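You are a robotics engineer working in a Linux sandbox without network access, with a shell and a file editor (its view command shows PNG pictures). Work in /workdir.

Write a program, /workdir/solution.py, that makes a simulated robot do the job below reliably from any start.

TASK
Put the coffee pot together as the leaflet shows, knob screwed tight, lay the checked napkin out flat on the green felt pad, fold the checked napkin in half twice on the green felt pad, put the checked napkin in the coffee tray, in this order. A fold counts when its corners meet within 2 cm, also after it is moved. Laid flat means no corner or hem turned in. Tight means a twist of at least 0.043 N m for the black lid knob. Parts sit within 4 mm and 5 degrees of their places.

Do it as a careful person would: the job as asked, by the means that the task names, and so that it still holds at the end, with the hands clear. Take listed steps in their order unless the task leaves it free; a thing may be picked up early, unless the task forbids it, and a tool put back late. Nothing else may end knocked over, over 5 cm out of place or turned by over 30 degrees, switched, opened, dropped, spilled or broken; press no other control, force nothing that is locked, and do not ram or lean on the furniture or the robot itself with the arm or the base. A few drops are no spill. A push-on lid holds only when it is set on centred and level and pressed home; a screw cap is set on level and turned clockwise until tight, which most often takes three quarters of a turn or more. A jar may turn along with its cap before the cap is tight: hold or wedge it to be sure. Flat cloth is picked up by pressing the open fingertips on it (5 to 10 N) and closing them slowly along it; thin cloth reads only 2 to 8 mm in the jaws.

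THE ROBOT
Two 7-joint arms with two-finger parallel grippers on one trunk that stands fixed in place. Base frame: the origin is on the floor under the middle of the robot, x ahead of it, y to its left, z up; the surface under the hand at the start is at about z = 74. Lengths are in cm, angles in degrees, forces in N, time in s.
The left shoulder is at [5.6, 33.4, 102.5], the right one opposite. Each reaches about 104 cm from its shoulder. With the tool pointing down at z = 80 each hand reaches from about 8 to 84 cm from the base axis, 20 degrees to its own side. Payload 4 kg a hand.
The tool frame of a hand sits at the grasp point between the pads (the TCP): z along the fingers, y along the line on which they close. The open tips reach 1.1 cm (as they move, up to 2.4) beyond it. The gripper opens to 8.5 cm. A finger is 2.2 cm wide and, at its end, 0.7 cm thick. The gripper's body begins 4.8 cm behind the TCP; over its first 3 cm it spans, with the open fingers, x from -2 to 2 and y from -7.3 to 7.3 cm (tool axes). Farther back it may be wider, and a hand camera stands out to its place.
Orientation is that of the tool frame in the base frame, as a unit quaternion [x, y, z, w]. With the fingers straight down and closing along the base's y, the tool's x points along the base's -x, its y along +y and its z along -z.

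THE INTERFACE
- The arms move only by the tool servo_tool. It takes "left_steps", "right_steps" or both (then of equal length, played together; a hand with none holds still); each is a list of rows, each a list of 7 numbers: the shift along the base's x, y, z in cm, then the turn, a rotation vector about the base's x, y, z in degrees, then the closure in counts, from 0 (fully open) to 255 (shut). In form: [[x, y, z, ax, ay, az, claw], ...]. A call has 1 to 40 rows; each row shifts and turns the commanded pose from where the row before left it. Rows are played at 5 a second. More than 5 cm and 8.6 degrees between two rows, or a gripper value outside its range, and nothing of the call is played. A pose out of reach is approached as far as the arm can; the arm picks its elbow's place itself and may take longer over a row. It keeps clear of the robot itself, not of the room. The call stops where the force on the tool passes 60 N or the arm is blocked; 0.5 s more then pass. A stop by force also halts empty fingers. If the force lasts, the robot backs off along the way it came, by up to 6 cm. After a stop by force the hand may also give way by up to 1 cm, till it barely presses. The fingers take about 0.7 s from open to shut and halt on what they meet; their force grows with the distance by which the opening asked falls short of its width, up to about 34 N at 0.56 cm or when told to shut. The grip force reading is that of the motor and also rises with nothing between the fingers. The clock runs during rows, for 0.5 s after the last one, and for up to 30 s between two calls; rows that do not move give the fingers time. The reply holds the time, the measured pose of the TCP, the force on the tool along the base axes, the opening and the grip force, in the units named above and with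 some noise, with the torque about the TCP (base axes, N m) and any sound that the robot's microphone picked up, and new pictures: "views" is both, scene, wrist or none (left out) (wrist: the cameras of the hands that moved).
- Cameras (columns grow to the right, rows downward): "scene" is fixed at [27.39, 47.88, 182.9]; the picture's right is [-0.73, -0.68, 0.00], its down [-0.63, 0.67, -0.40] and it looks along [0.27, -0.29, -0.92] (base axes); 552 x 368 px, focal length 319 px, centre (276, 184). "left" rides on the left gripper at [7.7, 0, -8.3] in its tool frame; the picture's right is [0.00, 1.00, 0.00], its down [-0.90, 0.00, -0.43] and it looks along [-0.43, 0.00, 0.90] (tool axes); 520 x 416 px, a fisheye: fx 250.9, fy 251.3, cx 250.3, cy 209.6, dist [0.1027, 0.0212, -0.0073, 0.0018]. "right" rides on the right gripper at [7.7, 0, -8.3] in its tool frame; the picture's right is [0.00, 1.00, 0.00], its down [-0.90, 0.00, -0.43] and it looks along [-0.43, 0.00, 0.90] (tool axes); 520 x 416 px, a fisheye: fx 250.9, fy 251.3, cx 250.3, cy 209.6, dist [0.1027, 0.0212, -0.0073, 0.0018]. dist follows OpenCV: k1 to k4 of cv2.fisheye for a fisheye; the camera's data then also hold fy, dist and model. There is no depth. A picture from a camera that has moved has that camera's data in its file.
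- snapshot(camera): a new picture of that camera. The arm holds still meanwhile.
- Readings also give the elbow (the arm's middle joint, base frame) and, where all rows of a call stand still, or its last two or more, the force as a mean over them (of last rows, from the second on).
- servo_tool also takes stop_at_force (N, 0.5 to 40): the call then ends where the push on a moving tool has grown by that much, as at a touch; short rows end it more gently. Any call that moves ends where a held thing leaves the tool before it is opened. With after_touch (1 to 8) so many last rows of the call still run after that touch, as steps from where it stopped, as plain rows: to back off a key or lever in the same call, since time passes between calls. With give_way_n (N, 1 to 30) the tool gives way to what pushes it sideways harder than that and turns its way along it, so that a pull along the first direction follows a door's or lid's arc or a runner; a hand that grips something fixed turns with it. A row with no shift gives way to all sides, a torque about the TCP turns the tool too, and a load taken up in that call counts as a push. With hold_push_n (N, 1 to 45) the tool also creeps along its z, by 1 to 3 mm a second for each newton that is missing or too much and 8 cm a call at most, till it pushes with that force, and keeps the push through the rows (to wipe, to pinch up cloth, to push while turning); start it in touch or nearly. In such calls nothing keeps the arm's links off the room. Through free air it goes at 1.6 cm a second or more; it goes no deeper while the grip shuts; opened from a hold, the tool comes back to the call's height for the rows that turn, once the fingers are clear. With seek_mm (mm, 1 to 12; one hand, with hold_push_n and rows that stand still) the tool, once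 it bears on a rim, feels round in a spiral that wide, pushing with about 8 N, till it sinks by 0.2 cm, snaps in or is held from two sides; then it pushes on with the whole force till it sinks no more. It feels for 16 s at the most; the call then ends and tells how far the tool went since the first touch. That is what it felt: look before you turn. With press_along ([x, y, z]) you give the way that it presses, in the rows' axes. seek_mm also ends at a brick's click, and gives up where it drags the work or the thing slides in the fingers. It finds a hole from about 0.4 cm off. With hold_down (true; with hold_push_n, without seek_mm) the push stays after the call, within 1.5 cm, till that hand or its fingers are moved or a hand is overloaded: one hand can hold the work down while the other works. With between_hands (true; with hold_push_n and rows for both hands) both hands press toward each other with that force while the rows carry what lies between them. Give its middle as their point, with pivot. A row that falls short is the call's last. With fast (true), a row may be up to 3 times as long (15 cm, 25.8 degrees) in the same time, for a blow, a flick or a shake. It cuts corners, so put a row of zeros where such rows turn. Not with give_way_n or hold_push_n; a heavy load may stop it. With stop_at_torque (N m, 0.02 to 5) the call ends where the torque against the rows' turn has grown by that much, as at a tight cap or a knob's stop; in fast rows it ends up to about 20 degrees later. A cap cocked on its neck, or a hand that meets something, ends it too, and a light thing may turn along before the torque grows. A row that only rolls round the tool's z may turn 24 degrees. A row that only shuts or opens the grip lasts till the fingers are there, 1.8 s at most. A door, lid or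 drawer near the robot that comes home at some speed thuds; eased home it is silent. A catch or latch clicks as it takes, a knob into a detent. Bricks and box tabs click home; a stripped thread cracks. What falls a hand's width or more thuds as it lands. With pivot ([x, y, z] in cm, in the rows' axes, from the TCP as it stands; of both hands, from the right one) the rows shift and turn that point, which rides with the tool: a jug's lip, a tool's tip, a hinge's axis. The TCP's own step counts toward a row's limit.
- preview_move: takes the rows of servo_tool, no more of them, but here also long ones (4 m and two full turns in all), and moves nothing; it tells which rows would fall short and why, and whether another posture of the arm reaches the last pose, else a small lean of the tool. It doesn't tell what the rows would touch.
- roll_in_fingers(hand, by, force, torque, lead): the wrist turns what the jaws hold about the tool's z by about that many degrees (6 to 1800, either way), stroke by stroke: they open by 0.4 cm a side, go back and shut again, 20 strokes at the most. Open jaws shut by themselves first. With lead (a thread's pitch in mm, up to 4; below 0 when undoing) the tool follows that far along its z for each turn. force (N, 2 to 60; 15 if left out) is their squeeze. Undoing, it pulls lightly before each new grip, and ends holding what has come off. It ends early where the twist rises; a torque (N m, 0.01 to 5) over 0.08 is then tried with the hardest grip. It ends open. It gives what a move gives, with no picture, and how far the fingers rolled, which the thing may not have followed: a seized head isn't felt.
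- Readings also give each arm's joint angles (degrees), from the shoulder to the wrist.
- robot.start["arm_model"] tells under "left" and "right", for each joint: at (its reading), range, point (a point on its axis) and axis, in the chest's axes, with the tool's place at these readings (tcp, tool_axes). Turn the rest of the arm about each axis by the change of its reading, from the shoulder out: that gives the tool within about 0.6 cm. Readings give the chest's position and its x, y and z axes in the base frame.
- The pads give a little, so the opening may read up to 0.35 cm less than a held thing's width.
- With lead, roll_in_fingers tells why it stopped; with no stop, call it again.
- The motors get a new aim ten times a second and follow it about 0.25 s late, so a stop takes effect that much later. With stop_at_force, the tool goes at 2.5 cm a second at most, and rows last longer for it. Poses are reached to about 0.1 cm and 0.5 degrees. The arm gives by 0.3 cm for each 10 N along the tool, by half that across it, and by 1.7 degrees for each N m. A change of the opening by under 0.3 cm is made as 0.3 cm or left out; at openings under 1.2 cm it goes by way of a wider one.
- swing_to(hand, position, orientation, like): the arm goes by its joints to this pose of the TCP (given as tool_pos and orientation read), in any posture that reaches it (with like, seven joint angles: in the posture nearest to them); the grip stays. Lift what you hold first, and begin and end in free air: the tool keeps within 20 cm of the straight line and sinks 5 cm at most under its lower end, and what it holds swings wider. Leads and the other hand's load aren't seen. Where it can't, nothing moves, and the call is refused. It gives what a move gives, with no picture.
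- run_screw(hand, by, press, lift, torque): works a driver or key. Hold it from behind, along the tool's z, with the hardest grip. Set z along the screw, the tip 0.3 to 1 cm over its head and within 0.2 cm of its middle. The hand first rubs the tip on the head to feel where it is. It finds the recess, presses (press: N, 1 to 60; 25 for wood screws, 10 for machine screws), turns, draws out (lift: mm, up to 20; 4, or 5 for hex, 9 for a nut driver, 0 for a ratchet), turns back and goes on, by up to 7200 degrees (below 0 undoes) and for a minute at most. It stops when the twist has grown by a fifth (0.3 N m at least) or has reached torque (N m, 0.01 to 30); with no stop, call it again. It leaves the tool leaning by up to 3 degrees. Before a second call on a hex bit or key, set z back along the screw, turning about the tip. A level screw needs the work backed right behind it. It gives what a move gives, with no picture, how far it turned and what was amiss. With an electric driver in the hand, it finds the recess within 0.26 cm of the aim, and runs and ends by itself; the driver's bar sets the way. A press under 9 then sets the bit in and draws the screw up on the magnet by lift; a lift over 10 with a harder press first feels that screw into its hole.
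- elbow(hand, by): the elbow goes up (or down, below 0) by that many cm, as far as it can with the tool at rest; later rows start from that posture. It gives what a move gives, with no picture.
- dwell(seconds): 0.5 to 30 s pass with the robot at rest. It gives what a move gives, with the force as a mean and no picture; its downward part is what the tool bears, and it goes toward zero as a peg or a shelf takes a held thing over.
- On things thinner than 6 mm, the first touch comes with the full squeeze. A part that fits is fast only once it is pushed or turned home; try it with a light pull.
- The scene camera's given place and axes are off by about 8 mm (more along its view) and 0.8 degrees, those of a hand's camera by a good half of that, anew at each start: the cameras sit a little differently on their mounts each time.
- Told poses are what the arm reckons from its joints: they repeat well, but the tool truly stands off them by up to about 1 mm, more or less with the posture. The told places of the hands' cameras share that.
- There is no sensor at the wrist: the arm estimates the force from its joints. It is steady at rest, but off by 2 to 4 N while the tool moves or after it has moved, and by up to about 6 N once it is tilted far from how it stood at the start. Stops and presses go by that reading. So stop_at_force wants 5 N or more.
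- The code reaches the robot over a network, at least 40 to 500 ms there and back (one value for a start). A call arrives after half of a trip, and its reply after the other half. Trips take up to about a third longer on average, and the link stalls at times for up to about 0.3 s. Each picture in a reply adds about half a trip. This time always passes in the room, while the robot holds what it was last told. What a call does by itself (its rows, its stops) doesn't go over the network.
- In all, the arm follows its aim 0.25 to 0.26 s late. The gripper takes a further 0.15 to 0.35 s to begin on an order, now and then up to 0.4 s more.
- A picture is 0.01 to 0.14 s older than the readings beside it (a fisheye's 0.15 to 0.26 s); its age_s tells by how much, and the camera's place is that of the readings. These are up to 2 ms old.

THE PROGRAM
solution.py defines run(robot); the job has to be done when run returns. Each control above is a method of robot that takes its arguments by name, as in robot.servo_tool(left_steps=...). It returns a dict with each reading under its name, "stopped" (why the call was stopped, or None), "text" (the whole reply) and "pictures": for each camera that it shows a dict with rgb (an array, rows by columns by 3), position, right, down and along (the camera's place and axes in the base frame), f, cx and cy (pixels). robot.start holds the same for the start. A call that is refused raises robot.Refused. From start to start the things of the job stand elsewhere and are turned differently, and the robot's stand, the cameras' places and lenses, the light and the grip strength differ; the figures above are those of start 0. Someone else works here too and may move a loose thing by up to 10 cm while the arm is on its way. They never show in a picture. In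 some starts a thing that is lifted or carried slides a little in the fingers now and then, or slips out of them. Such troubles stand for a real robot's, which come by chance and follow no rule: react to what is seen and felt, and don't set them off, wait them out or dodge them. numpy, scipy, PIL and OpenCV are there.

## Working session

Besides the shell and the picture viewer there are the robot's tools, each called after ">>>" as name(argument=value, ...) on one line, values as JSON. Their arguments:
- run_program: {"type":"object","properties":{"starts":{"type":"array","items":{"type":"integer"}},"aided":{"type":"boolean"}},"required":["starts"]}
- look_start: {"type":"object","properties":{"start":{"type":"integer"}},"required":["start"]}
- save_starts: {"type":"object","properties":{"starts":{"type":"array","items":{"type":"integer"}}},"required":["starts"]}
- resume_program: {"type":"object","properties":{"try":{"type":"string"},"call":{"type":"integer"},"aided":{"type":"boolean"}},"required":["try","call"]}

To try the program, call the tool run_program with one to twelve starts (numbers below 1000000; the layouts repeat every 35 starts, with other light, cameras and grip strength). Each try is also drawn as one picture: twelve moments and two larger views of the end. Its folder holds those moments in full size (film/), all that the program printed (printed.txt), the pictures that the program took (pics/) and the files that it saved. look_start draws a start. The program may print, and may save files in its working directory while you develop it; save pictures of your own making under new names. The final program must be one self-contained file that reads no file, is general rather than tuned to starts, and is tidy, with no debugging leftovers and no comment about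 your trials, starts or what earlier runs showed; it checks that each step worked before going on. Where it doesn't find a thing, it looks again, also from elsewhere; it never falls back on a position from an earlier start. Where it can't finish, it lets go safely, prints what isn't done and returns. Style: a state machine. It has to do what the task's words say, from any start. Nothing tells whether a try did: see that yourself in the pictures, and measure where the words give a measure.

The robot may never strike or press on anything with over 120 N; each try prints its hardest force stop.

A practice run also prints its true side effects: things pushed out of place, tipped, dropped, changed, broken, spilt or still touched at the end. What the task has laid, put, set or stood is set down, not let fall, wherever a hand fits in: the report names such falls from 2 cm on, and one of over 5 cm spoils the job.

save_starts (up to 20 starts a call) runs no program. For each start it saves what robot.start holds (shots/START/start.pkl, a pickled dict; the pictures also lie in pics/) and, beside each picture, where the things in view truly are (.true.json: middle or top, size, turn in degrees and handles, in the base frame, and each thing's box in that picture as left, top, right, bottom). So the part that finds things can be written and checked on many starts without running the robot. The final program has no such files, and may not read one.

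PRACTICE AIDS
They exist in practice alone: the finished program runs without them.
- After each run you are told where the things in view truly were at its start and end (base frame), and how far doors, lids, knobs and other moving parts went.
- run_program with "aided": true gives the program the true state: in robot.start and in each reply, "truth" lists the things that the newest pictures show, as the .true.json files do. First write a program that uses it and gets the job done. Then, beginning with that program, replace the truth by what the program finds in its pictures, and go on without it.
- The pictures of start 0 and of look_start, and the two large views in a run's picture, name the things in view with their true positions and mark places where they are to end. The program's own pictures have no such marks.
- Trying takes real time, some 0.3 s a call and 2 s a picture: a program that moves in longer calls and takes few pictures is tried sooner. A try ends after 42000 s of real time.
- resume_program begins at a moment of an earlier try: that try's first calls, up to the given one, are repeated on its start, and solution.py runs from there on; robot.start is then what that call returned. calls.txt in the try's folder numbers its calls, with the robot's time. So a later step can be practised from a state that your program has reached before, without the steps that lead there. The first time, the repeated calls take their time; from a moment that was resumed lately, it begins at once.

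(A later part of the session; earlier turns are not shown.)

```bash
cd /workdir; cat src/o_fold.py src/y_run.py
```

```text
NEAR, FAR = [3, 0], [2, 1]  # the left and right corners of a Quadrangle's ends
JAWS_OUT = 1.2  # from the table's edge to the middle of the jaws
CREEP = ((0.1, 0.2), (0.3, 0.25))  # by which the upper layers of each fold go on, ahead and to the left, as they settle


def side_goal(arm, tips, lean, flip, gap=SHUT, toe=0.0):
    """The goal with the fingertips there, pointing inward from the arm's own side.

    flip rolls the jaws away from the robot, and toe turns the fingers away from it.
    """
    axes = turn(UP * arm.side * toe) @ attitude(arm.side * flip, (0, -arm.side * lean))
    return Goal(tips - tip_length(gap) * axes[:, 2], axes, gap)


def carried(points, marks, moved):
    """Where two points go when the two marks that they belong to are moved."""
    return Rectangle(moved, bearing(moved[0] - moved[1]) - bearing(marks[0] - marks[1]), None).place(points - marks)


class EdgeWork(ClothWork):
    """Slides the napkin's near end just over the table's edge, where the jaws can take its corners by their faces.

    The napkin has been folded so many times. Its end overhangs by so much, and the fingertips reach in by bite.
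    """

    patience = 16
    folds, bite = 0, 2.3

    def __init__(self, rig, leeway):
        super().__init__(rig)
        self.hands, self.leeway = rig.arms, leeway
        self.cloth = self.shape = self.ends = None
        self.turned = self.folds == 0

    @property
    def length(self):
        return SIDE / 2 if self.folds == 2 else SIDE

    @property
    def overhang(self):
        """More layers need more of it, and droop less. After a miss it is varied."""
        return (1.1, 1.7, 2.2)[self.folds] + (0, 0.35, -0.35)[self.visits["recover"]]

    @property
    def piece(self):
        """The Rectangle that stands on the near corners."""
        left, right = self.ends
        yaw = float(wrap(bearing(left - right) - 90))
        return Rectangle((left + right + self.length * heading(yaw)) / 2, yaw, np.array([self.length, norm(left - right)]))

    def measure(self):
        self.cloth = self.look_at_cloth()
        self.shape = self.cloth.quadrangle()
        self.ends = self.shape.corners[NEAR]

    def check_size(self, folds, lengthwise):
        report("FOLD%d" % folds, self.shape)
        wanted = SIDE / np.array([(1, 1), (1, 2) if lengthwise else (2, 1), (2, 2)][folds])
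        if np.abs(self.shape.hems - np.tile(wanted * 1.015, 2)).max() > 2 or self.shape.waviness > 2:
            raise Spoilt("the napkin does not lie as it should after %d folds" % folds)

    def follow(self, views, end, expected, reach):
        """Where the two corners of one end have got to since the piece was measured, by the pattern near them."""
        corners = self.shape.corners[end]
        marks = Rectangle(corners, self.shape.yaw, None).place(np.array([(8, 4), (-4, 4), (-4, -4), (8, -4)])[end])
        moved = [find_again(self.cloth.view, view, at(mark, PAD_TOP + 0.12 * 2 ** self.folds), guess, reach)[0]
                 for view, mark, guess in zip(views, marks, carried(marks, corners, expected))]
        return carried(corners, marks, np.array(moved))

    def slide(self, *poses):
        """Moves the piece through the poses: folded by the spread fingers of one hand, whole by two hands at its leading end."""
        if self.folds:
            self.shove(poses, {self.rig.right: [0.5, 0]}, 8.4, -90 * (self.folds == 1))
        else:
            lead = 8 if poses[-1][0] > poses[0][0] + 1 else -8
            self.shove(poses, {arm: [lead, 10 * arm.side] for arm in self.rig.arms})
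        self.room.napkin = np.array(poses[-1][:2])

    def at_edge(self, *stations):
        """Paths that take the lower fingertips through the stations.

        A station is: out from the table's edge, in from the cloth's side, height, gap and toe.
        """
        def goal(arm, side, out, inside, height, gap, toe):
            lower = side_goal(arm, at(self.pad.place([TABLE_EDGE - out, side - arm.side * inside]), TABLE + height), 55, 0, gap, toe)
            return lower._replace(pos=lower.pos + arm.side * gap / 2 * lower.axes[:, 1])

        sides = dict(zip(self.rig.arms, (self.ends - self.pad.centre) @ self.pad.axes[1]))
        return {arm: [goal(arm, sides[arm], *station) for station in stations] for arm in self.hands}

    # The states.

    def begin(self):
        return self.assess

    def recover(self):
        following = super().recover()
        if self.visits["recover"] > 2:
            raise Spoilt("the napkin's end cannot be taken")
        return following

    def assess(self):
        self.measure()
        if self.turned and self.pad.beyond(self.ends).max() > 0:
            return self.draw_back
        self.check_size(self.folds, self.turned)
        return self.slide_to_edge if self.turned else self.quarter_turn

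    def draw_back(self):
        self.slide(*([*self.shape.centre + ahead * self.pad.axes[0], self.shape.yaw] for ahead in (0, 7)))
        return self.assess

    def quarter_turn(self):
        """Turns the piece clockwise, which brings its loose corners to the near right."""
        middle = self.pad.place([-0.5, -0.5])
        self.slide([*self.shape.centre, self.shape.yaw + 90], [*middle, 80], [*middle, -2])
        self.turned = True
        return self.assess

    def slide_to_edge(self):
        centre = self.pad.place([TABLE_EDGE - self.overhang + self.length / 2, (-2.6, -7, -5)[self.folds]])
        ready = Rectangle(centre, self.pad.yaw, self.piece.size)
        for _ in range(3):
            self.slide(*([*piece.centre, piece.yaw] for piece in (self.piece, ready)))
            views = [self.view_napkin()] * 2
            far = self.follow(views, FAR, ready.corners[FAR], 5)
            self.ends = self.follow(views, NEAR, carried(self.shape.corners[NEAR], self.shape.corners[FAR], far), 1.7)
            note("astray", self.ends - ready.corners[NEAR], self.ends, NAP())
            if (np.abs(self.ends - ready.corners[NEAR]) < [0.6 if self.folds else 0.3, 1.5]).all():
                return self.grip_end
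        return self.assess

    def grip_end(self):
        """The lower fingers come up the table's face under the drooping corners, and stroke them outward."""
        rig, droop = self.rig, self.overhang + 0.5
        for arm, (goal,) in self.at_edge((-2, -8, 21, 7.5, 4)).items():
            rig.swing(arm, goal)
        rig.go(self.at_edge((0, -1.8, 3, 7.5, 4)))
        rig.go(self.at_edge((1.9, -1.8, 1, 7.5, 8), (1.7, -1.8, -droop, 7.5, 10), (JAWS_OUT, 3.6, -2.5 - droop, 7.5, 10)), step=1.2, rest=1)
        both(rig, "in", self.hands)
        rig.go(self.at_edge((JAWS_OUT, self.bite + 0.4, -1.6, 6, 6), (JAWS_OUT, self.bite, 0, 2.2, 2)), step=0.3, rest=2)
        both(rig, "up", self.hands)
        for arm, path in reversed(self.at_edge((JAWS_OUT, self.bite, 0, SHUT, 2)).items()):
            rig.go({arm: path}, step=0.6, rest=4)
        both(rig, "shut", self.hands)
        self.check_hold(self.hands)
        return self.carry


class Folding(EdgeWork):
    """Halves the napkin by turning its near end over onto its far end."""

    def __init__(self, rig, leeway, folds):
        self.folds = folds
        super().__init__(rig, leeway)

    def over_piece(self, far, *stations, inside=EdgeWork.bite, gap=SHUT):
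        """Paths that take the near corners through the stations (back from the far corners, height, flip, most lean).

        Where the two ends differ in width, the loose corners of a folded piece, on the right, are the ones to meet.
        """
        left, right = far
        half = self.piece.size[1] / 2
        end = Rectangle(right + half * unit(left - right) if self.folds else (left + right) / 2, bearing(left - right) - 90, None)
        spare = dict(zip(self.hands, TABLE_EDGE - JAWS_OUT - (self.ends - self.pad.centre) @ self.pad.axes[0]))

        def goal(arm, back, height, flip, most):
            tips = at(end.place([-back - spare[arm], arm.side * (half - inside)]) - CREEP[self.folds], PAD_TOP + height)
            options = []
            for lean, short in sorted(itertools.product(range(most, -15, -5), range(0, 60, 10)), key=lambda way: way[1] - way[0]):
                wide = side_goal(arm, tips + [0, arm.side * (inside + 0.5), 0], lean, flip - short)
                options.append((min(self.ease(arm, wide), 90 - arm.posture(wide)[6]), lean, flip - short))
                if options[-1][0] > 0.2:
                    break
            return side_goal(arm, tips, *max(options)[1:], gap)

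        return {arm: [goal(arm, *station) for station in stations] for arm in self.hands}

    # The states.

    def carry(self):
        """The jaws roll with the slope of the cloth, lest it pleat behind them.

        Lifting draws the far end nearer, so on the way down the cameras look where that has come to rest.
        """
        rig, trail = self.rig, (22.3, 20.9)[self.folds]
        far = self.ends + (self.overhang + trail - (2.8, 1)[self.folds]) * self.pad.axes[0]
        self.bear(self.over_piece(far, (trail + 0.5, 5, 20, 60), (trail, 17, 70, 75), (17, 15.2, 90, 75), (13, 13.8, 102, 75),
                                  (9.5, 12.3, 114, 75), (8, 11.4, 140, 60)), step=1.5, rest=2)
        far = self.follow([rig.picture(arm) for arm in rig.arms], FAR, far, 1.9)
        note("TRIAL top", np.array(far), NAP())
        self.room.napkin = np.mean(far, 0) - SIDE / 4 * self.pad.axes[0]
        self.bear(self.over_piece(far, (6, 9.7, 127, 75), (3.3, 6.6, 140, 72), (1.6, 4.2, 152, 66), (0, 1.2, 172, 56)), step=1.0, rest=1)
        both(rig, "down", self.hands)
        self.release(self.hands)
        both(rig, "out", self.hands)
        rig.move(self.over_piece(far, (12, 22, 100, 45), inside=-4, gap=2.8))
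        for arm in rig.arms:
            rig.swing(arm, self.rest_goal(arm))
        return self.check

    def check(self):
        """Layers that miss each other make the piece too long, leave a step in its corner, or shift its pattern."""
        if not self.folds:
            self.room.flat = self.cloth
        self.measure()
        self.check_size(self.folds + 1, False)
        excess = self.shape.hems[::2 - self.folds].max() - SIDE / 2 - (0.85, 1.25)[self.folds]
        step = self.shape.missing[FAR[self.folds:]].max()
        behind = setback(self.room.flat, self.cloth, self.shape.corners[1]) if self.folds else 0
        if max(excess, step - (1.15, 0.8)[self.folds], step + behind - 1.3) > self.leeway:
            raise Spoilt("the corners of the fold do not meet")


class Stowing(EdgeWork):
    """Holds the napkin's four corners together and tows it by them: over the table, over the rim and into the tray."""

    folds, bite = 2, 2.8

    def __init__(self, rig, leeway):
        super().__init__(rig, leeway)
        self.arm = rig.right
        self.hands = [self.arm]
        self.onward = None

    def towing_goal(self, tips, way, most):
        """The goal for towing that way. The jaws lean ahead as far as they can, lest the held corners hang back over the rest."""
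        yaw = min(way + 140, bearing(self.arm.outward(tips)) + 160)
        options = []
        for ahead, aside in sorted(itertools.product(range(most, -30, -5), range(0, 45, 5)), key=lambda lean: abs(lean[1] - 20) / 4 - lean[0]):
            goal = fingertips_at(tips, attitude(yaw, ahead * heading(yaw + 90) - aside * heading(yaw)), SHUT)
            options.append((self.ease(self.arm, goal), goal))
            if options[-1][0] > 0.3:
                break
        return max(options, key=lambda option: option[0])[1]

    def tow_path(self):
        """Goals that swing the napkin round, draw it along a curve into the tray, and lower its corners there.

        The napkin cuts the bend, so the curve ends a little wide of the tray's middle.
        """
        tray, start, onward = self.room.tray, self.piece.centre, self.onward
        end = tray.centre + np.interp(onward, [15, 60], [0.3, 2.0]) * heading(-45)
        controls = np.array([start, start + 10 * heading(-50), end - 22 * heading(onward), end])
        shares = np.linspace(0, 1, 200)[:, None]
        curve = np.array([1, 3, 3, 1]) * shares ** np.arange(4) * (1 - shares) ** np.arange(3, -1, -1) @ controls
        middles, ways = np.r_[[start] * 3, curve[19::15]], np.r_[-110, -85, -60, bearing(np.diff(curve, axis=0))[18::15]]
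        path = []
        for count, (middle, way) in enumerate(zip(middles, ways)):
            tips = middle + np.interp(count, [10, 15], [9, 5.5]) * heading(way)
            height = np.interp(tray.beyond(tips), [4, 14], [np.interp(count, [12, 15], [8.5, 5.5]), 2.5])
            path.append(self.towing_goal(at(tips, TABLE + height), way, max(50 - 5 * count, 20)))
        return path + [self.towing_goal(at(tips + 1.5 * heading(onward), TRAY_FLOOR + 1), onward, 20)]

    # The states.

    def begin(self):
        return self.assess if self.sight_tray(self.room.tray.centre + self.search_shift("begin")) else self.begin

    def carry(self):
        """Brings the left hand's camera to where it keeps the tray in sight, and sets out for one of its diagonals.

        The shorter the way, the more the napkin lags behind the bend.
        """
        tray = self.room.tray
        self.rig.travel(self.rig.left, Goal(at(self.pad.place([-4, 12]), TABLE + 47), attitude(45, (25, -25)), OPEN))
        lag = np.interp(tray.centre[0] - self.pad.centre[0], [15, 27], [8, -8])
        self.onward = wrap(tray.yaw + lag + 20, 90) + 18
        self.turned = False
        self.bear({self.arm: self.tow_path()[:9]}, step=1.5, rest=1)
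        return self.tow

    def tow(self):
        """Goes on by a few stations toward where the tray is now; over the last few the arm hides it."""
        arm, before = self.arm, self.room.tray
        tray = find_tray(self.rig.picture(self.rig.left), before.centre, self.pad, 12, 0.55)
        if tray and norm(tray.centre - before.centre) > 1.5:
            self.room.tray = tray
            self.onward += wrap(tray.yaw - before.yaw, 90)
        *path, last, _ = self.tow_path()
        ahead = [goal for goal in path if norm(goal.pos - last.pos) < norm(arm.pos - last.pos) - 2] + [last]
        arriving = len(ahead) < 6
        self.bear({arm: [Goal(at(arm.pos, max(arm.pos[2], ahead[0].pos[2])))] + ahead[:5 if arriving else 3]}, step=1.5, rest=2)
        self.check_hold([arm])
        return self.lay_down if arriving else self.tow

    def lay_down(self):
        arm, onward = self.arm, self.onward
        watch(self.rig, "towed")
        self.bear({arm: self.tow_path()[-1:]}, step=0.8)
        watch(self.rig, "low")
        outward = unit(heading(onward) + heading(yaw_and_lean(arm.axes)[0] - 90))
        sweep = [(0, 0.3)] * 4 + [(2.5, 0.3), (4, 3), (3, 9)]
        self.bear({arm: [arm.within_reach(Goal(arm.pos + at(ahead * outward, up), arm.axes, 2.0)) for ahead, up in sweep]}, step=0.8)
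        return self.check

    def check(self):
        view = self.view_tray(self.room.tray.centre)
        self.room.tray = tray = find_tray(view, self.room.tray.centre, self.pad, 12, 0.55) or self.room.tray
        cloth = StowedCloth(view, tray.centre, self.room)
        shape = cloth.quadrangle()
        leading = np.argmax(shape.corners @ heading(self.onward))
        step, behind = shape.missing[leading] - 1.1, setback(self.room.flat, cloth, shape.corners[leading]) - 0.9
        likeness = max(find_again(self.cloth.view, view, at(self.shape.centre, TRAY_FLOOR + 0.5), cloth.centre, 2.5, turned, 6)[1]
                       for turned in range(120, 240, 2))
        c = NAP(); note("TRAY", likeness, norm(c[:, None] - c).max(), c, cloth.area, step, (cloth.centre - tray.centre) @ tray.axes.T, Rectangle.around(cloth.outline))
        if not 0.86 < cloth.area / (SIDE / 2) ** 2 < 1.2 or likeness < 0.75 or max(step, behind) > self.leeway:
            raise Spoilt("the napkin does not lie folded in the tray")


# ---------------------------------------------------------------- the job

class Job(Machine):
    """The steps of the task in their order, each done by a machine of its own."""

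    patience = 10
    DUTIES = ("putting the coffee pot together", "laying the napkin out flat", "folding the napkin twice",
              "putting the napkin in the tray")

    def __init__(self, rig):
        super().__init__(rig)
        self.done = 0

    @property
    def leeway(self):
        """The folds are judged strictly at first, and a little less so with each new attempt."""
        return 0.035 * (self.visits["spread"] - 1)

    def step(self, machine, following, done):
        """Runs a step's machine. A napkin that has come into disorder is laid out anew."""
        try:
            if not machine.run():
                return self.withdraw
        except Spoilt as spoilt:
            print(spoilt)
            self.done = 1
            return self.spread
        self.done = done
        return following

    # The states.

    def begin(self):
        return self.step(Bearings(self.rig), self.assemble, 0)

    def assemble(self):
        return self.step(Assembly(self.rig), self.spread, 1)

    def spread(self):
        return self.step(Spreading(self.rig), self.fold, 2)

    def fold(self):
        return self.step(Folding(self.rig, self.leeway, 0), self.fold_again, 2)

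    def fold_again(self):
        return self.step(Folding(self.rig, self.leeway, 1), self.stow, 3)

    def stow(self):
        return self.step(Stowing(self.rig, self.leeway), self.withdraw, 4)

    def withdraw(self):
        for arm in self.rig.arms:
            self.park(arm)

    def recover(self):
        self.abandon()
        return self.withdraw


def run(robot):
    job = Job(Rig(robot))
    job.run()
    if job.done < len(job.DUTIES):
        print("Not done: %s." % "; ".join(job.DUTIES[job.done:]))
```

```bash
cd /workdir; for r in 108 109 117 127; do echo "run $r: meet $(cat runs/${r}_start*/printed.txt | grep -c 'do not meet') tray $(cat runs/${r}_start*/printed.txt | grep -c 'folded in the tray') hold $(cat runs/${r}_start*/printed.txt | grep -c 'do not hold') other $(cat runs/${r}_start*/printed.txt | grep -v 'do not hold\|do not meet\|folded in the tray' | wc -l)"; done; for s in 350 353 354 355 358 360 361; do echo == $s; grep -h "FOLD\|PRINT the" runs/127_start$s/log.txt | cut -c1-130; done
```

```text
run 108: meet 6 tray 2 hold 18 other 5
run 109: meet 10 tray 1 hold 23 other 14
run 117: meet 4 tray 3 hold 20 other 31
run 127: meet 9 tray 2 hold 25 other 9
== 350
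[748|1080] FOLD0 gaps 44.27 hems [31.75 31.38 31.12 32.12] miss [0.99 0.42 0.9  0.66] 0.39 [[73.  -1.7 74.5] [72.8 28.5 74.5] [41.
[824|1185] FOLD1 gaps [1.37 1.66] hems [15.78 32.38 15.22 32.28] miss [0.16 0.96 0.16 0.25] 0.28 [[55.4 -3.  74.5] [56.  27.3 74.5
[826|1187] FOLD1 gaps [1.37 1.66] hems [15.78 32.43 15.23 31.41] miss [0.04 0.94 0.23 0.28] 0.50 [[55.4 -3.  74.5] [56.  27.3 74.5
[846|1225] FOLD1 gaps [1.26 1.43] hems [31.49 15.49 31.65 15.63] miss [0.39 0.31 0.24 0.19] 0.36 [[42.3  6.6 74.5] [72.1  7.7 74.5
[916|1347] FOLD2 gaps 2.05 hems [16.07 16.26 15.8  15.91] miss [0.31 0.67 0.55 0.48] 0.28 [[57.3  0.6 75.4] [55.6 -0.1 74.5] [57. 
[916|1347] PRINT the corners of the fold do not meet
[1296|2095] FOLD0 gaps 44.41 hems [31.46 31.37 31.42 31.7 ] miss [1.1  0.11 0.48 0.58] 0.37 [[74.2 -0.8 74.5] [74.2 30.5 75.1] [43
[1371|2205] FOLD1 gaps [0.93 1.12] hems [15.34 31.79 15.39 31.57] miss [0.03 0.09 0.66 0.13] 0.32 [[55.5 -3.1 74.5] [55.6 27.9 74.
[1373|2208] FOLD1 gaps [0.93 1.12] hems [15.42 31.74 15.45 31.57] miss [0.04 0.08 0.7  0.3 ] 0.28 [[55.5 -3.1 74.5] [55.6 27.9 74.
[1393|2246] FOLD1 gaps [0.87 1.17] hems [31.64 15.59 31.48 15.52] miss [0.18 0.66 0.31 0.05] 0.28 [[41.7  6.9 74.5] [72.5  7.3 74.
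[1463|2379] FOLD2 gaps 1.50 hems [15.52 16.34 16.19 15.93] miss [0.16 0.26 1.07 0.26] 0.41 [[56.7 -0.4 75.5] [55.6 -0.2 74.5] [56.
[1471|2387] FOLD2 gaps 1.50 hems [15.63 16.33 16.13 16.01] miss [0.29 0.24 1.1  0.23] 0.38 [[56.7 -0.4 75.5] [55.6 -0.2 74.5] [56.
[1492|2445] FOLD2 gaps 1.43 hems [16.19 16.06 16.   15.5 ] miss [0.21 1.01 0.24 0.23] 0.41 [[49.7  7.1 75.5] [49.9  8.1 74.5] [50.
== 353
[692|1036] FOLD0 gaps 43.98 hems [31.34 30.96 31.06 31.77] miss [0.71 0.29 0.16 0.06] 0.29 [[ 42.6  14.6  75.1] [ 73.9  14.6  75.6
[773|1145] FOLD1 gaps [0.88 1.04] hems [14.9  31.2  15.36 32.59] miss [0.52 0.5  0.06 0.42] 0.77 [[ 56.   13.1  75.3] [ 55.5  12.4
[776|1147] FOLD1 gaps [0.88 1.04] hems [14.84 30.77 15.25 32.67] miss [0.39 0.35 0.09 0.31] 0.82 [[ 56.   13.1  75.3] [ 55.5  12.4
[798|1190] FOLD1 gaps [0.81 0.91] hems [30.55 15.22 32.51 14.86] miss [0.45 0.11 0.19 0.45] 0.86 [[72.8 -8.  75.3] [72.3 -7.4 75.1
[876|1316] FOLD2 gaps 2.09 hems [15.6  15.65 16.01 16.01] miss [0.58 0.42 0.22 0.33] 0.34 [[ 56.9 -16.8  74.8] [ 56.4 -16.5  74.6]
[876|1316] PRINT the corners of the fold do not meet
[1049|1644] FOLD0 gaps 43.50 hems [30.58 31.1  30.71 31.01] miss [0.09 0.84 0.17 0.24] 0.50 [[ 73.6 -15.7  74.5] [ 73.5  14.5  74.
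[1130|1759] FOLD1 gaps [0.77 1.26] hems [15.4  31.6  15.05 31.73] miss [0.15 0.66 0.06 0.23] 0.43 [[ 55.4 -17.4  74.5] [ 56.1  12.
[1133|1761] FOLD1 gaps [0.77 1.26] hems [15.54 31.63 15.1  31.12] miss [0.12 0.68 0.08 0.31] 0.37 [[ 55.4 -17.4  74.5] [ 56.1  12.
[1155|1796] FOLD1 gaps [0.68 0.77] hems [30.53 15.03 31.47 15.44] miss [0.35 0.1  0.29 0.3 ] 0.49 [[43.3 -8.2 74.5] [72.6 -7.9 74.
[1232|1908] FOLD2 gaps 1.64 hems [15.58 15.71 15.54 15.88] miss [0.46 0.33 0.32 0.23] 0.41 [[ 56.7 -14.7  75.5] [ 56.2 -15.9  74.5
[1242|1915] FOLD2 gaps 1.64 hems [15.51 15.76 15.62 15.78] miss [0.42 0.34 0.46 0.32] 0.36 [[ 56.7 -14.7  75.5] [ 56.2 -15.9  74.5
[1265|1970] FOLD2 gaps 1.59 hems [15.64 15.55 15.9  15.37] miss [0.34 0.34 0.39 0.41] 0.26 [[50.5 -7.5 75.5] [49.3 -7.2 74.5] [49.
== 354
[735|1147] FOLD0 gaps 43.35 hems [31.16 31.41 30.91 31.76] miss [0.91 0.03 1.04 0.49] 0.24 [[ 75.   14.5  74.9] [ 73.4 -15.4  75.5
[809|1256] FOLD1 gaps [0.59 1.77] hems [15.64 31.94 15.21 32.22] miss [0.11 0.36 0.28 0.29] 0.44 [[ 55.4  12.7  74.8] [ 55.3 -17.2
[811|1258] FOLD1 gaps [0.59 1.77] hems [15.8  31.97 15.21 32.11] miss [0.21 0.41 0.4  0.21] 0.45 [[ 55.4  12.7  74.8] [ 55.3 -17.2
[831|1296] FOLD1 gaps [0.65 1.64] hems [31.21 15.33 31.78 15.81] miss [0.35 0.34 0.22 0.27] 0.44 [[72.1 -7.  74.8] [42.7 -8.  75.2
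[914|1456] FOLD2 gaps 1.92 hems [15.96 15.71 15.86 15.94] miss [0.23 0.66 0.25 0.27] 0.25 [[ 53.8 -15.3  74.7] [ 55.7 -15.   74.7]
[914|1456] PRINT the corners of the fold do not meet
[1362|2337] FOLD0 gaps 44.22 hems [31.59 31.3  30.98 30.9 ] miss [0.55 0.8  0.34 0.39] 0.24 [[ 43.5  16.7  74.5] [ 43.3 -13.8  74.
[1434|2423] FOLD0 gaps 44.27 hems [31.84 30.76 31.01 31.04] miss [0.66 0.7  0.42 0.33] 0.32 [[ 42.2  13.   74.5] [ 42.2 -17.7  74.
[1507|2528] FOLD1 gaps [0.86 1.25] hems [15.25 31.68 15.41 31.73] miss [0.13 0.45 0.04 0.37] 0.42 [[ 56.3  12.8  75.4] [ 55.5 -18.
[1509|2530] FOLD1 gaps [0.86 1.25] hems [15.28 31.45 15.46 31.68] miss [0.12 0.22 0.04 0.3 ] 0.38 [[ 56.3  12.8  75.4] [ 55.5 -18.
[1530|2572] FOLD1 gaps [0.95 1.06] hems [31.13 15.38 31.44 15.29] miss [0.42 0.04 0.18 0.04] 0.61 [[73.  -7.3 75.2] [42.8 -7.9 75.
[1600|2704] FOLD2 gaps 1.31 hems [15.71 16.15 15.95 16.01] miss [0.35 0.71 0.68 0.12] 0.41 [[ 55.4 -15.5  74.5] [ 55.2 -15.9  74.5
[1608|2712] FOLD2 gaps 1.31 hems [15.68 16.07 15.99 16.07] miss [0.4  0.66 0.66 0.12] 0.44 [[ 55.4 -15.5  74.5] [ 55.2 -15.9  74.5
[1628|2792] FOLD2 gaps 1.32 hems [16.15 15.79 16.2  15.59] miss [0.62 0.67 0.15 0.36] 0.34 [[50.  -7.3 74.5] [49.6 -7.2 74.5] [50.
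== 355
[647|961] FOLD0 gaps 44.34 hems [31.52 31.1  31.36 31.5 ] miss [0.12 0.88 0.24 0.36] 0.75 [[ 77.1  19.6  74.5] [ 46.3  19.9  74.8]
[722|1068] FOLD1 gaps [1.21 2.14] hems [16.19 31.73 16.23 32.22] miss [0.45 0.07 0.33 0.32] 0.38 [[ 60.4  17.9  74.5] [ 60.8  17.6
[724|1070] FOLD1 gaps [1.21 2.14] hems [16.18 31.68 16.13 32.38] miss [0.62 0.28 0.3  0.3 ] 0.38 [[ 60.4  17.9  74.5] [ 60.8  17.6
[744|1103] FOLD1 gaps [1.27 2.12] hems [31.64 15.99 32.07 15.94] miss [0.1  0.24 0.08 0.46] 0.43 [[78.4 -1.8 74.5] [78.  -2.3 75.6
[828|1229] FOLD2 gaps 2.26 hems [15.91 17.05 16.32 16.07] miss [0.42 0.61 0.44 0.49] 0.40 [[ 61.4  -9.9  74.5] [ 61.3 -10.5  74.5]
[828|1229] PRINT the corners of the fold do not meet
[1149|1861] FOLD0 gaps 43.84 hems [31.42 31.82 31.63 31.93] miss [0.16 0.69 0.74 0.77] 0.24 [[ 77.6  19.2  74.9] [ 77.4 -10.8  75.
[1225|1958] FOLD1 gaps [2.14 2.25] hems [16.11 31.66 15.63 32.44] miss [0.37 0.13 0.16 0.07] 0.40 [[ 60.7  17.5  74.7] [ 60.2 -12.
[1227|1960] FOLD1 gaps [2.14 2.25] hems [16.2  31.71 15.75 32.95] miss [0.56 0.12 0.21 0.16] 0.39 [[ 60.7  17.5  74.7] [ 60.2 -12.
[1246|1992] FOLD1 gaps [2.21 2.25] hems [31.23 15.79 32.14 15.91] miss [0.08 0.25 0.15 0.14] 0.39 [[78.4 -0.2 74.7] [49.4 -3.1 74.
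[1317|2096] FOLD2 gaps 2.30 hems [15.81 16.21 16.19 16.41] miss [0.67 0.3  0.21 0.79] 0.40 [[62.5 -6.2 74.5] [61.3 -7.9 75.2] [62.
[1317|2096] PRINT the corners of the fold do not meet
[2121|3767] FOLD0 gaps 43.85 hems [30.81 31.36 31.71 31.72] miss [0.43 0.94 0.32 0.82] 0.95 [[ 48.1 -11.7  74.5] [ 46.4  18.9  75.
[2217|3906] FOLD1 gaps [1.65 2.5 ] hems [16.2  33.27 15.58 30.85] miss [0.07 1.54 0.77 0.33] 0.51 [[ 61.3 -13.   75.2] [ 59.9  17.
[2217|3906] PRINT the corners of the fold do not meet
[2800|4836] FOLD0 gaps 43.55 hems [31.46 31.71 31.6  32.  ] miss [0.47 0.31 0.48 0.37] 0.38 [[ 48.8  21.7  75.2] [ 47.4  -9.   75.
[2893|4942] FOLD1 gaps [0.62 1.4 ] hems [15.6  31.52 15.46 31.98] miss [0.2  0.58 0.06 0.42] 0.53 [[ 61.1  16.9  76.2] [ 60.  -13.
[2895|4945] FOLD1 gaps [0.62 1.4 ] hems [15.66 31.49 15.49 32.06] miss [0.21 0.67 0.1  0.44] 0.47 [[ 61.1  16.9  76.2] [ 60.  -13.
[2915|4986] FOLD1 gaps [0.81 1.39] hems [31.15 15.7  31.75 15.6 ] miss [0.44 0.44 0.27 0.29] 0.58 [[77.6 -2.  76.1] [47.7 -3.2 74.
[2988|5089] FOLD2 gaps 1.45 hems [15.71 16.21 16.29 16.22] miss [0.36 0.35 0.32 0.34] 0.25 [[ 61.6 -10.   75.2] [ 61.8  -9.9  75.9
[2996|5096] FOLD2 gaps 1.45 hems [15.68 16.23 16.31 16.29] miss [0.35 0.46 0.44 0.38] 0.28 [[ 61.6 -10.   75.2] [ 61.8  -9.9  75.9
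[3017|5137] FOLD2 gaps 1.45 hems [16.17 16.08 16.15 15.88] miss [0.42 0.33 0.3  0.29] 0.22 [[54.7 -2.4 75.2] [54.8 -2.6 75.8] [54.
== 358
[679|1087] FOLD0 gaps 42.99 hems [30.52 31.1  31.64 31.11] miss [0.54 0.38 0.41 0.28] 0.52 [[ 72.2   9.3  75.6] [ 41.3   9.1  74.5
[771|1216] FOLD1 gaps [0.37 0.62] hems [15.73 31.4  15.48 31.69] miss [0.28 0.28 0.11 0.2 ] 0.31 [[ 55.4   8.   74.7] [ 55.7   8.1
[773|1219] FOLD1 gaps [0.37 0.62] hems [15.91 31.75 15.44 31.93] miss [0.27 0.6  0.06 0.22] 0.37 [[ 55.4   8.   74.7] [ 55.7   8.1
[795|1257] FOLD1 gaps [0.36 0.55] hems [31.31 15.46 31.74 15.58] miss [0.37 0.15 0.25 0.22] 0.36 [[ 73.2 -12.1  74.7] [ 73.2 -12.4
[866|1364] FOLD2 gaps 1.25 hems [15.69 16.49 16.43 15.58] miss [0.09 0.6  0.85 0.27] 0.49 [[ 56.8 -18.9  74.5] [ 56.8 -19.3  74.6]
[866|1364] PRINT the corners of the fold do not meet
[1258|2064] FOLD0 gaps 43.56 hems [31.35 31.37 31.58 31.71] miss [0.3  0.44 0.4  0.94] 0.34 [[ 73.4 -21.4  74.8] [ 42.9 -21.2  75.
[1331|2169] FOLD1 gaps [0.22 0.51] hems [15.81 31.51 15.67 31.98] miss [0.27 0.68 1.03 0.13] 0.24 [[ 55.1 -23.6  74.5] [ 55.6 -23.
[1334|2171] FOLD1 gaps [0.22 0.51] hems [15.97 31.38 15.8  32.09] miss [0.64 0.61 1.13 0.2 ] 0.31 [[ 55.1 -23.6  74.5] [ 55.6 -23.
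[1354|2209] FOLD1 gaps [0.4 0.4] hems [31.54 15.81 32.07 15.83] miss [0.64 0.97 0.13 0.26] 0.23 [[ 42.5 -12.9  74.5] [ 42.5 -13.3 
[1437|2349] FOLD2 gaps 1.54 hems [15.62 16.58 16.13 15.91] miss [0.37 0.48 0.41 0.43] 0.27 [[ 55.3 -20.7  75.1] [ 55.5 -21.1  75.1
[1437|2349] PRINT the corners of the fold do not meet
[1791|3143] FOLD0 gaps 43.81 hems [31.27 31.48 30.96 31.5 ] miss [0.83 0.19 0.75 0.46] 0.41 [[ 75.1   9.6  74.7] [ 44.2  11.5  74.
[1882|3273] FOLD1 gaps [0.75 1.14] hems [15.84 31.46 15.34 32.22] miss [0.34 0.59 0.53 0.11] 0.89 [[ 54.7   7.9  74.7] [ 54.9   8.
[1884|3275] FOLD1 gaps [0.75 1.14] hems [15.75 31.35 15.34 32.64] miss [0.4  0.44 0.46 0.16] 0.86 [[ 54.7   7.9  74.7] [ 54.9   8.
[1905|3314] FOLD1 gaps [0.85 1.12] hems [31.41 15.48 32.33 15.75] miss [0.63 0.4  0.37 0.37] 0.42 [[ 72.8 -11.7  74.7] [ 72.8 -12.
[1976|3427] FOLD2 gaps 1.21 hems [15.45 16.52 16.23 16.23] miss [0.25 0.42 0.87 0.27] 0.35 [[ 56.  -18.9  74.5] [ 55.8 -19.6  74.6
[1984|3433] FOLD2 gaps 1.21 hems [15.47 16.34 16.21 15.99] miss [0.19 0.4  0.77 0.15] 0.31 [[ 56.  -18.9  74.5] [ 55.8 -19.6  74.6
[2005|3478] FOLD2 gaps 1.21 hems [16.3  16.15 16.27 15.33] miss [0.45 0.7  0.31 0.17] 0.25 [[ 50.2 -12.1  74.5] [ 49.5 -11.8  74.6
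== 360
[613|892] FOLD0 gaps 43.06 hems [30.84 31.11 30.93 30.71] miss [0.45 0.56 0.57 0.63] 0.56 [[77.  23.7 74.5] [46.3 24.  74.6] [47.6
[701|1015] FOLD1 gaps [1.19 1.9 ] hems [15.51 31.77 15.38 31.59] miss [0.52 0.31 0.99 0.21] 0.56 [[59.6 21.7 74.5] [61.5 21.7 74.5
[703|1017] FOLD1 gaps [1.19 1.9 ] hems [15.48 31.85 15.43 31.51] miss [0.55 0.25 0.99 0.21] 0.61 [[59.6 21.7 74.5] [61.5 21.7 74.5
[722|1051] FOLD1 gaps [0.92 2.4 ] hems [31.36 15.82 31.27 15.39] miss [0.35 0.84 0.2  0.62] 0.50 [[77.7  4.9 74.5] [77.8  2.5 74.5
[792|1155] FOLD2 gaps 2.70 hems [15.34 16.33 15.62 15.54] miss [0.2  0.5  0.29 0.4 ] 0.30 [[61.5 -3.1 74.5] [61.4 -5.8 74.5] [62.1
[800|1163] FOLD2 gaps 2.70 hems [15.37 16.25 15.61 15.52] miss [0.17 0.4  0.31 0.37] 0.22 [[61.5 -3.1 74.5] [61.4 -5.8 74.5] [62.1
[820|1216] FOLD2 gaps 2.71 hems [16.32 15.81 15.58 15.36] miss [0.46 0.4  0.51 0.25] 0.30 [[56.7  2.4 74.5] [54.   2.6 74.5] [54.6
[888|1388] PRINT the napkin does not lie folded in the tray
== 361
[608|942] FOLD0 gaps 43.70 hems [30.99 31.03 30.83 31.5 ] miss [0.63 0.37 0.47 0.57] 0.43 [[ 73.8 -19.7  76.1] [ 43.1 -20.9  74.5]
[679|1043] FOLD1 gaps [0.71 0.94] hems [15.87 32.18 16.76 32.01] miss [0.11 0.71 0.42 1.41] 0.96 [[ 55.4 -22.4  74.7] [ 55.9 -22.9
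[679|1043] PRINT the corners of the fold do not meet
[1054|1696] FOLD0 gaps 44.14 hems [31.5  31.3  30.91 31.25] miss [0.56 0.21 0.64 0.71] 0.93 [[ 73.7 -21.3  75.4] [ 42.7 -18.3  74.
[1126|1799] FOLD1 gaps [0.77 1.65] hems [15.8  31.13 15.45 31.4 ] miss [0.52 0.5  0.61 0.2 ] 0.30 [[ 55.4 -23.6  74.5] [ 55.3 -24.
[1128|1800] FOLD1 gaps [0.77 1.65] hems [15.87 31.03 15.51 31.25] miss [0.38 0.41 0.66 0.25] 0.31 [[ 55.4 -23.6  74.5] [ 55.3 -24.
[1148|1833] FOLD1 gaps [0.68 1.97] hems [30.81 15.82 31.32 15.39] miss [0.28 0.78 0.12 0.38] 0.41 [[ 43.2 -13.8  74.5] [ 42.6 -13.
[1218|1934] FOLD2 gaps 2.27 hems [15.38 16.17 15.66 15.86] miss [0.37 0.36 0.33 0.41] 0.34 [[ 56.1 -19.4  74.8] [ 56.8 -19.2  74.7
[1226|1942] FOLD2 gaps 2.27 hems [15.14 16.19 15.58 15.88] miss [0.3  0.34 0.24 0.49] 0.32 [[ 56.1 -19.4  74.8] [ 56.8 -19.2  74.7
[1246|1993] FOLD2 gaps 2.42 hems [16.12 15.6  15.76 15.23] miss [0.44 0.26 0.43 0.29] 0.17 [[ 49.2 -11.9  74.7] [ 49.5 -12.6  74.7
[1311|2168] PRINT the napkin does not lie folded in the tray
[1614|3007] FOLD0 gaps 44.49 hems [31.14 31.58 31.29 31.12] miss [0.48 0.79 0.24 0.05] 0.33 [[ 43.1  11.   75. ] [ 74.3   9.7  75.
[1717|3181] FOLD1 gaps [0.82 1.08] hems [15.07 31.21 15.45 31.61] miss [0.14 0.47 0.22 0.34] 0.56 [[ 55.5   7.7  75.4] [ 55.5   7.
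[1719|3183] FOLD1 gaps [0.82 1.08] hems [15.02 31.35 15.55 31.58] miss [0.15 0.59 0.25 0.37] 0.56 [[ 55.5   7.7  75.4] [ 55.5   7.
[1739|3223] FOLD1 gaps [0.81 1.09] hems [30.66 15.56 31.43 14.89] miss [0.52 0.22 0.36 0.23] 0.57 [[ 73.2 -12.1  75.4] [ 73.1 -12.
[1807|3346] FOLD2 gaps 1.39 hems [15.88 15.98 15.61 15.78] miss [0.27 0.45 0.35 0.22] 0.39 [[ 56.5 -19.8  75. ] [ 56.4 -19.8  74.5
[1816|3353] FOLD2 gaps 1.39 hems [15.87 16.11 15.65 15.78] miss [0.21 0.48 0.41 0.25] 0.46 [[ 56.5 -19.8  75. ] [ 56.4 -19.8  74.5
[1836|3406] FOLD2 gaps 1.34 hems [15.99 15.65 15.59 15.87] miss [0.5  0.48 0.13 0.38] 0.39 [[ 49.9 -12.5  75. ] [ 49.9 -12.5  74.5
```

```bash
cd /workdir; grep -h "STATE\|PRINT\|CLOTH\|STROKE" runs/127_start360/log.txt | sed -n '/folded in the tray/,$p' | sed 's/  */ /g' | cut -c1-210 | grep -v "STATE assess" | head -70
```

```text
[888|1388] PRINT the napkin does not lie folded in the tray
[888|1388] STATE spread 2
[888|1388] STATE begin 1
[902|1398] CLOTH area 216.67 open 0.26 [13.37 12.02 18.51 13.87] [0.06 1.09 0.86 0.93] 1.46 [[70.1, -29.1, 74.1], [88.7, -15.2, 74.6], [88.2, -14.8, 74.6], [89.1, -16.7, 75.0]]
[902|1398] STATE lay_by_one 1
[930|1477] CLOTH area 330.19 open 0.32 [16.53 16.88 16.04 16.01] [1.25 0.42 0.66 1.21] 2.20 [[45.8, 16.7, 74.5], [66.2, 11.1, 74.5], [70.8, 16.0, 74.5], [60.9, 20.5, 74.5]]
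[930|1478] STATE lay_by_two 1
[953|1538] PRINT lay_by_two: the fingers do not hold the cloth
[953|1538] STATE recover 1
[972|1569] STATE begin 2
[976|1572] CLOTH area 356.62 open 0.35 [20.29 12.37 15.98 16.84] [0.56 0.18 0.24 0.49] 4.39 [[45.4, 14.8, 74.5], [64.3, 6.8, 74.5], [72.0, 16.0, 74.5], [60.9, 20.5, 74.5]]
[976|1573] STATE lay_by_two 2
[1026|1695] CLOTH area 827.24 open 0.81 [17.42 30.61 30.42 30.53] [0.78 0.06 0.77 0.71] 4.73 [[62.8, -13.0, 74.1], [74.9, -0.7, 74.7], [77.0, 23.7, 76.3], [50.7, 14.9, 74.5]]
[1026|1695] STATE lay_by_two 3
[1053|1750] PRINT lay_by_two: the fingers do not hold the cloth
[1053|1750] STATE recover 2
[1071|1762] STATE begin 3
[1074|1765] CLOTH area 870.91 open 0.85 [19.8 30.78 31.99 31.26] [1.08 0.21 1.44 2. ] 4.01 [[61.3, -12.9, 74.1], [74.9, -0.7, 74.6], [76.9, 25.1, 75.9], [50.4, 15.3, 74.5]]
[1074|1765] STATE lay_by_two 4
[1094|1799] PRINT lay_by_two: the fingers do not hold the cloth
[1094|1799] STATE recover 3
[1108|1808] STATE begin 4
[1112|1810] CLOTH area 878.85 open 0.86 [21.05 30.37 31.51 31.62] [0.75 0.12 1.45 1.73] 3.58 [[60.5, -13.8, 74.1], [74.8, -0.5, 74.5], [75.2, 25.6, 75.9], [49.3, 14.4, 74.5]]
[1112|1811] STATE lay_by_two 5
[1164|1908] CLOTH area 981.34 open 0.96 [31.23 30.66 30.57 30.88] [0.43 0.81 1.11 1.03] 0.38 [[79.4, -4.8, 75.9], [49.7, -4.4, 75.2], [50.1, 26.0, 74.5], [78.5, 24.4, 75.4]]
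[1164|1908] STATE smooth 1
[1164|1908] STROKE 1 [-0. 0.] True
[1175|1916] STROKE 2 [-0. -0.] True
[1185|1927] STROKE 3 [ 0. -0.] True
[1204|1941] CLOTH area 925.88 open 0.92 [29.93 30.05 30.57 30.07] [0.38 0.4 1.3 0.82] 0.87 [[84.2, 1.6, 75.3], [54.3, 0.9, 75.2], [56.5, 30.9, 74.1], [85.2, 30.4, 75.1]]
[1204|1941] STATE square_up 1
[1223|1955] CLOTH area 924.82 open 0.92 [29.93 30.18 30.62 29.93] [0.29 0.61 1.32 0.76] 1.08 [[84.2, 1.6, 75.3], [54.3, 0.9, 75.2], [56.5, 30.9, 74.1], [85.2, 30.4, 75.1]]
[1223|1955] STATE square_up 2
[1243|1970] CLOTH area 925.54 open 0.92 [29.93 30.04 30.49 30.17] [0.41 0.49 1.16 0.84] 1.18 [[84.2, 1.6, 75.3], [54.3, 0.9, 75.2], [56.5, 30.9, 74.1], [85.2, 30.4, 75.1]]
[1243|1970] STATE square_up 3
[1264|1985] CLOTH area 924.39 open 0.92 [29.87 30.14 30.7 30.06] [0.29 0.59 1.41 0.91] 1.07 [[84.2, 1.6, 75.3], [54.3, 0.9, 75.2], [56.5, 30.9, 74.1], [85.2, 30.4, 75.1]]
[1264|1985] STATE square_up 4
[1284|1998] CLOTH area 926.26 open 0.92 [30.01 30.17 30.71 30.17] [0.41 0.44 1.35 0.88] 0.96 [[84.2, 1.6, 75.3], [54.3, 0.9, 75.2], [56.5, 30.9, 74.1], [85.2, 30.4, 75.1]]
[1284|1998] STATE square_up 5
[1304|2013] CLOTH area 926.32 open 0.92 [29.94 29.95 30.65 30.02] [0.25 0.42 1.31 0.87] 1.06 [[84.2, 1.6, 75.3], [54.3, 0.9, 75.2], [56.5, 30.9, 74.1], [85.2, 30.4, 75.1]]
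[1304|2013] STATE square_up 6
[1325|2028] CLOTH area 926.05 open 0.92 [29.94 30.17 30.69 29.92] [0.24 0.45 1.44 0.95] 0.97 [[84.2, 1.6, 75.3], [54.3, 0.9, 75.2], [56.5, 30.9, 74.1], [85.2, 30.4, 75.1]]
[1325|2028] STATE square_up 7
[1344|2044] CLOTH area 926.37 open 0.92 [29.94 30.06 30.71 30.1 ] [0.36 0.43 1.39 0.88] 1.28 [[84.2, 1.6, 75.3], [54.3, 0.9, 75.2], [56.5, 30.9, 74.1], [85.2, 30.4, 75.1]]
[1344|2044] STATE square_up 8
[1365|2059] CLOTH area 924.64 open 0.92 [29.87 30.16 30.64 29.98] [0.2 0.58 1.69 0.82] 1.38 [[84.2, 1.6, 75.3], [54.3, 0.9, 75.2], [56.5, 30.9, 74.1], [85.2, 30.4, 75.1]]
[1365|2059] STATE square_up 9
[1385|2075] CLOTH area 926.64 open 0.92 [29.98 30.16 30.65 30.11] [0.36 0.44 1.33 0.86] 1.20 [[84.2, 1.6, 75.3], [54.3, 0.9, 75.2], [56.5, 30.9, 74.1], [85.2, 30.4, 75.1]]
[1385|2075] STATE square_up 10
[1406|2092] CLOTH area 926.30 open 0.92 [30.06 30.18 30.71 29.85] [0.29 0.61 1.46 0.71] 0.97 [[84.2, 1.6, 75.3], [54.3, 0.9, 75.2], [56.5, 30.9, 74.1], [85.2, 30.4, 75.1]]
[1406|2092] STATE square_up 11
[1426|2109] CLOTH area 925.31 open 0.92 [30.01 29.89 30.69 30.07] [0.31 0.43 1.27 0.83] 0.92 [[84.2, 1.6, 75.3], [54.3, 0.9, 75.2], [56.5, 30.9, 74.1], [85.2, 30.4, 75.1]]
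[1426|2109] STATE square_up 12
[1446|2124] CLOTH area 925.63 open 0.92 [30.01 30.15 30.65 30.09] [0.47 0.59 1.42 0.81] 1.20 [[84.2, 1.6, 75.3], [54.3, 0.9, 75.2], [56.5, 30.9, 74.1], [85.2, 30.4, 75.1]]
[1446|2124] STATE square_up 13
[1467|2139] CLOTH area 924.95 open 0.92 [29.92 30.06 30.66 29.98] [0.3 0.45 1.38 0.81] 1.16 [[84.2, 1.6, 75.3], [54.3, 0.9, 75.2], [56.5, 30.9, 74.1], [85.2, 30.4, 75.1]]
[1467|2139] STATE square_up 14
[1487|2156] CLOTH area 924.91 open 0.92 [29.95 30.11 30.66 30.1 ] [0.51 0.52 1.35 0.9 ] 1.31 [[84.2, 1.6, 75.3], [54.3, 0.9, 75.2], [56.5, 30.9, 74.1], [85.2, 30.4, 75.1]]
[1487|2156] STATE square_up 15
[1507|2175] CLOTH area 926.21 open 0.92 [29.97 30.12 30.7 30.12] [0.38 0.45 1.52 0.88] 1.09 [[84.2, 1.6, 75.3], [54.3, 0.9, 75.2], [56.5, 30.9, 74.1], [85.2, 30.4, 75.1]]
[1507|2175] STATE square_up 16
[1527|2193] CLOTH area 924.19 open 0.92 [29.93 30.11 30.48 30.08] [0.3 0.58 1.41 0.78] 0.90 [[84.2, 1.6, 75.3], [54.3, 0.9, 75.2], [56.5, 30.9, 74.1], [85.2, 30.4, 75.1]]
[1527|2193] STATE square_up 17
[1546|2211] CLOTH area 923.62 open 0.92 [29.84 30.16 30.49 29.91] [0.43 0.55 1.3 0.77] 1.22 [[84.2, 1.6, 75.3], [54.3, 0.9, 75.2], [56.5, 30.9, 74.1], [85.2, 30.4, 75.1]]
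[1546|2211] STATE square_up 18
[1566|2230] CLOTH area 926.71 open 0.92 [29.9 30. 30.72 30.03] [0.31 0.42 1.25 0.88] 0.90 [[84.2, 1.6, 75.3], [54.3, 0.9, 75.2], [56.5, 30.9, 74.1], [85.2, 30.4, 75.1]]
[1566|2230] STATE square_up 19
[1586|2247] CLOTH area 924.84 open 0.92 [29.93 29.95 30.63 30.14] [0.35 0.45 1.35 0.94] 1.49 [[84.2, 1.6, 75.3], [54.3, 0.9, 75.2], [56.5, 30.9, 74.1], [85.2, 30.4, 75.1]]
[1586|2247] STATE square_up 20
[1605|2266] CLOTH area 925.22 open 0.92 [29.95 30.08 30.67 30. ] [0.29 0.42 1.29 0.93] 1.11 [[84.2, 1.6, 75.3], [54.3, 0.9, 75.2], [56.5, 30.9, 74.1], [85.2, 30.4, 75.1]]
```

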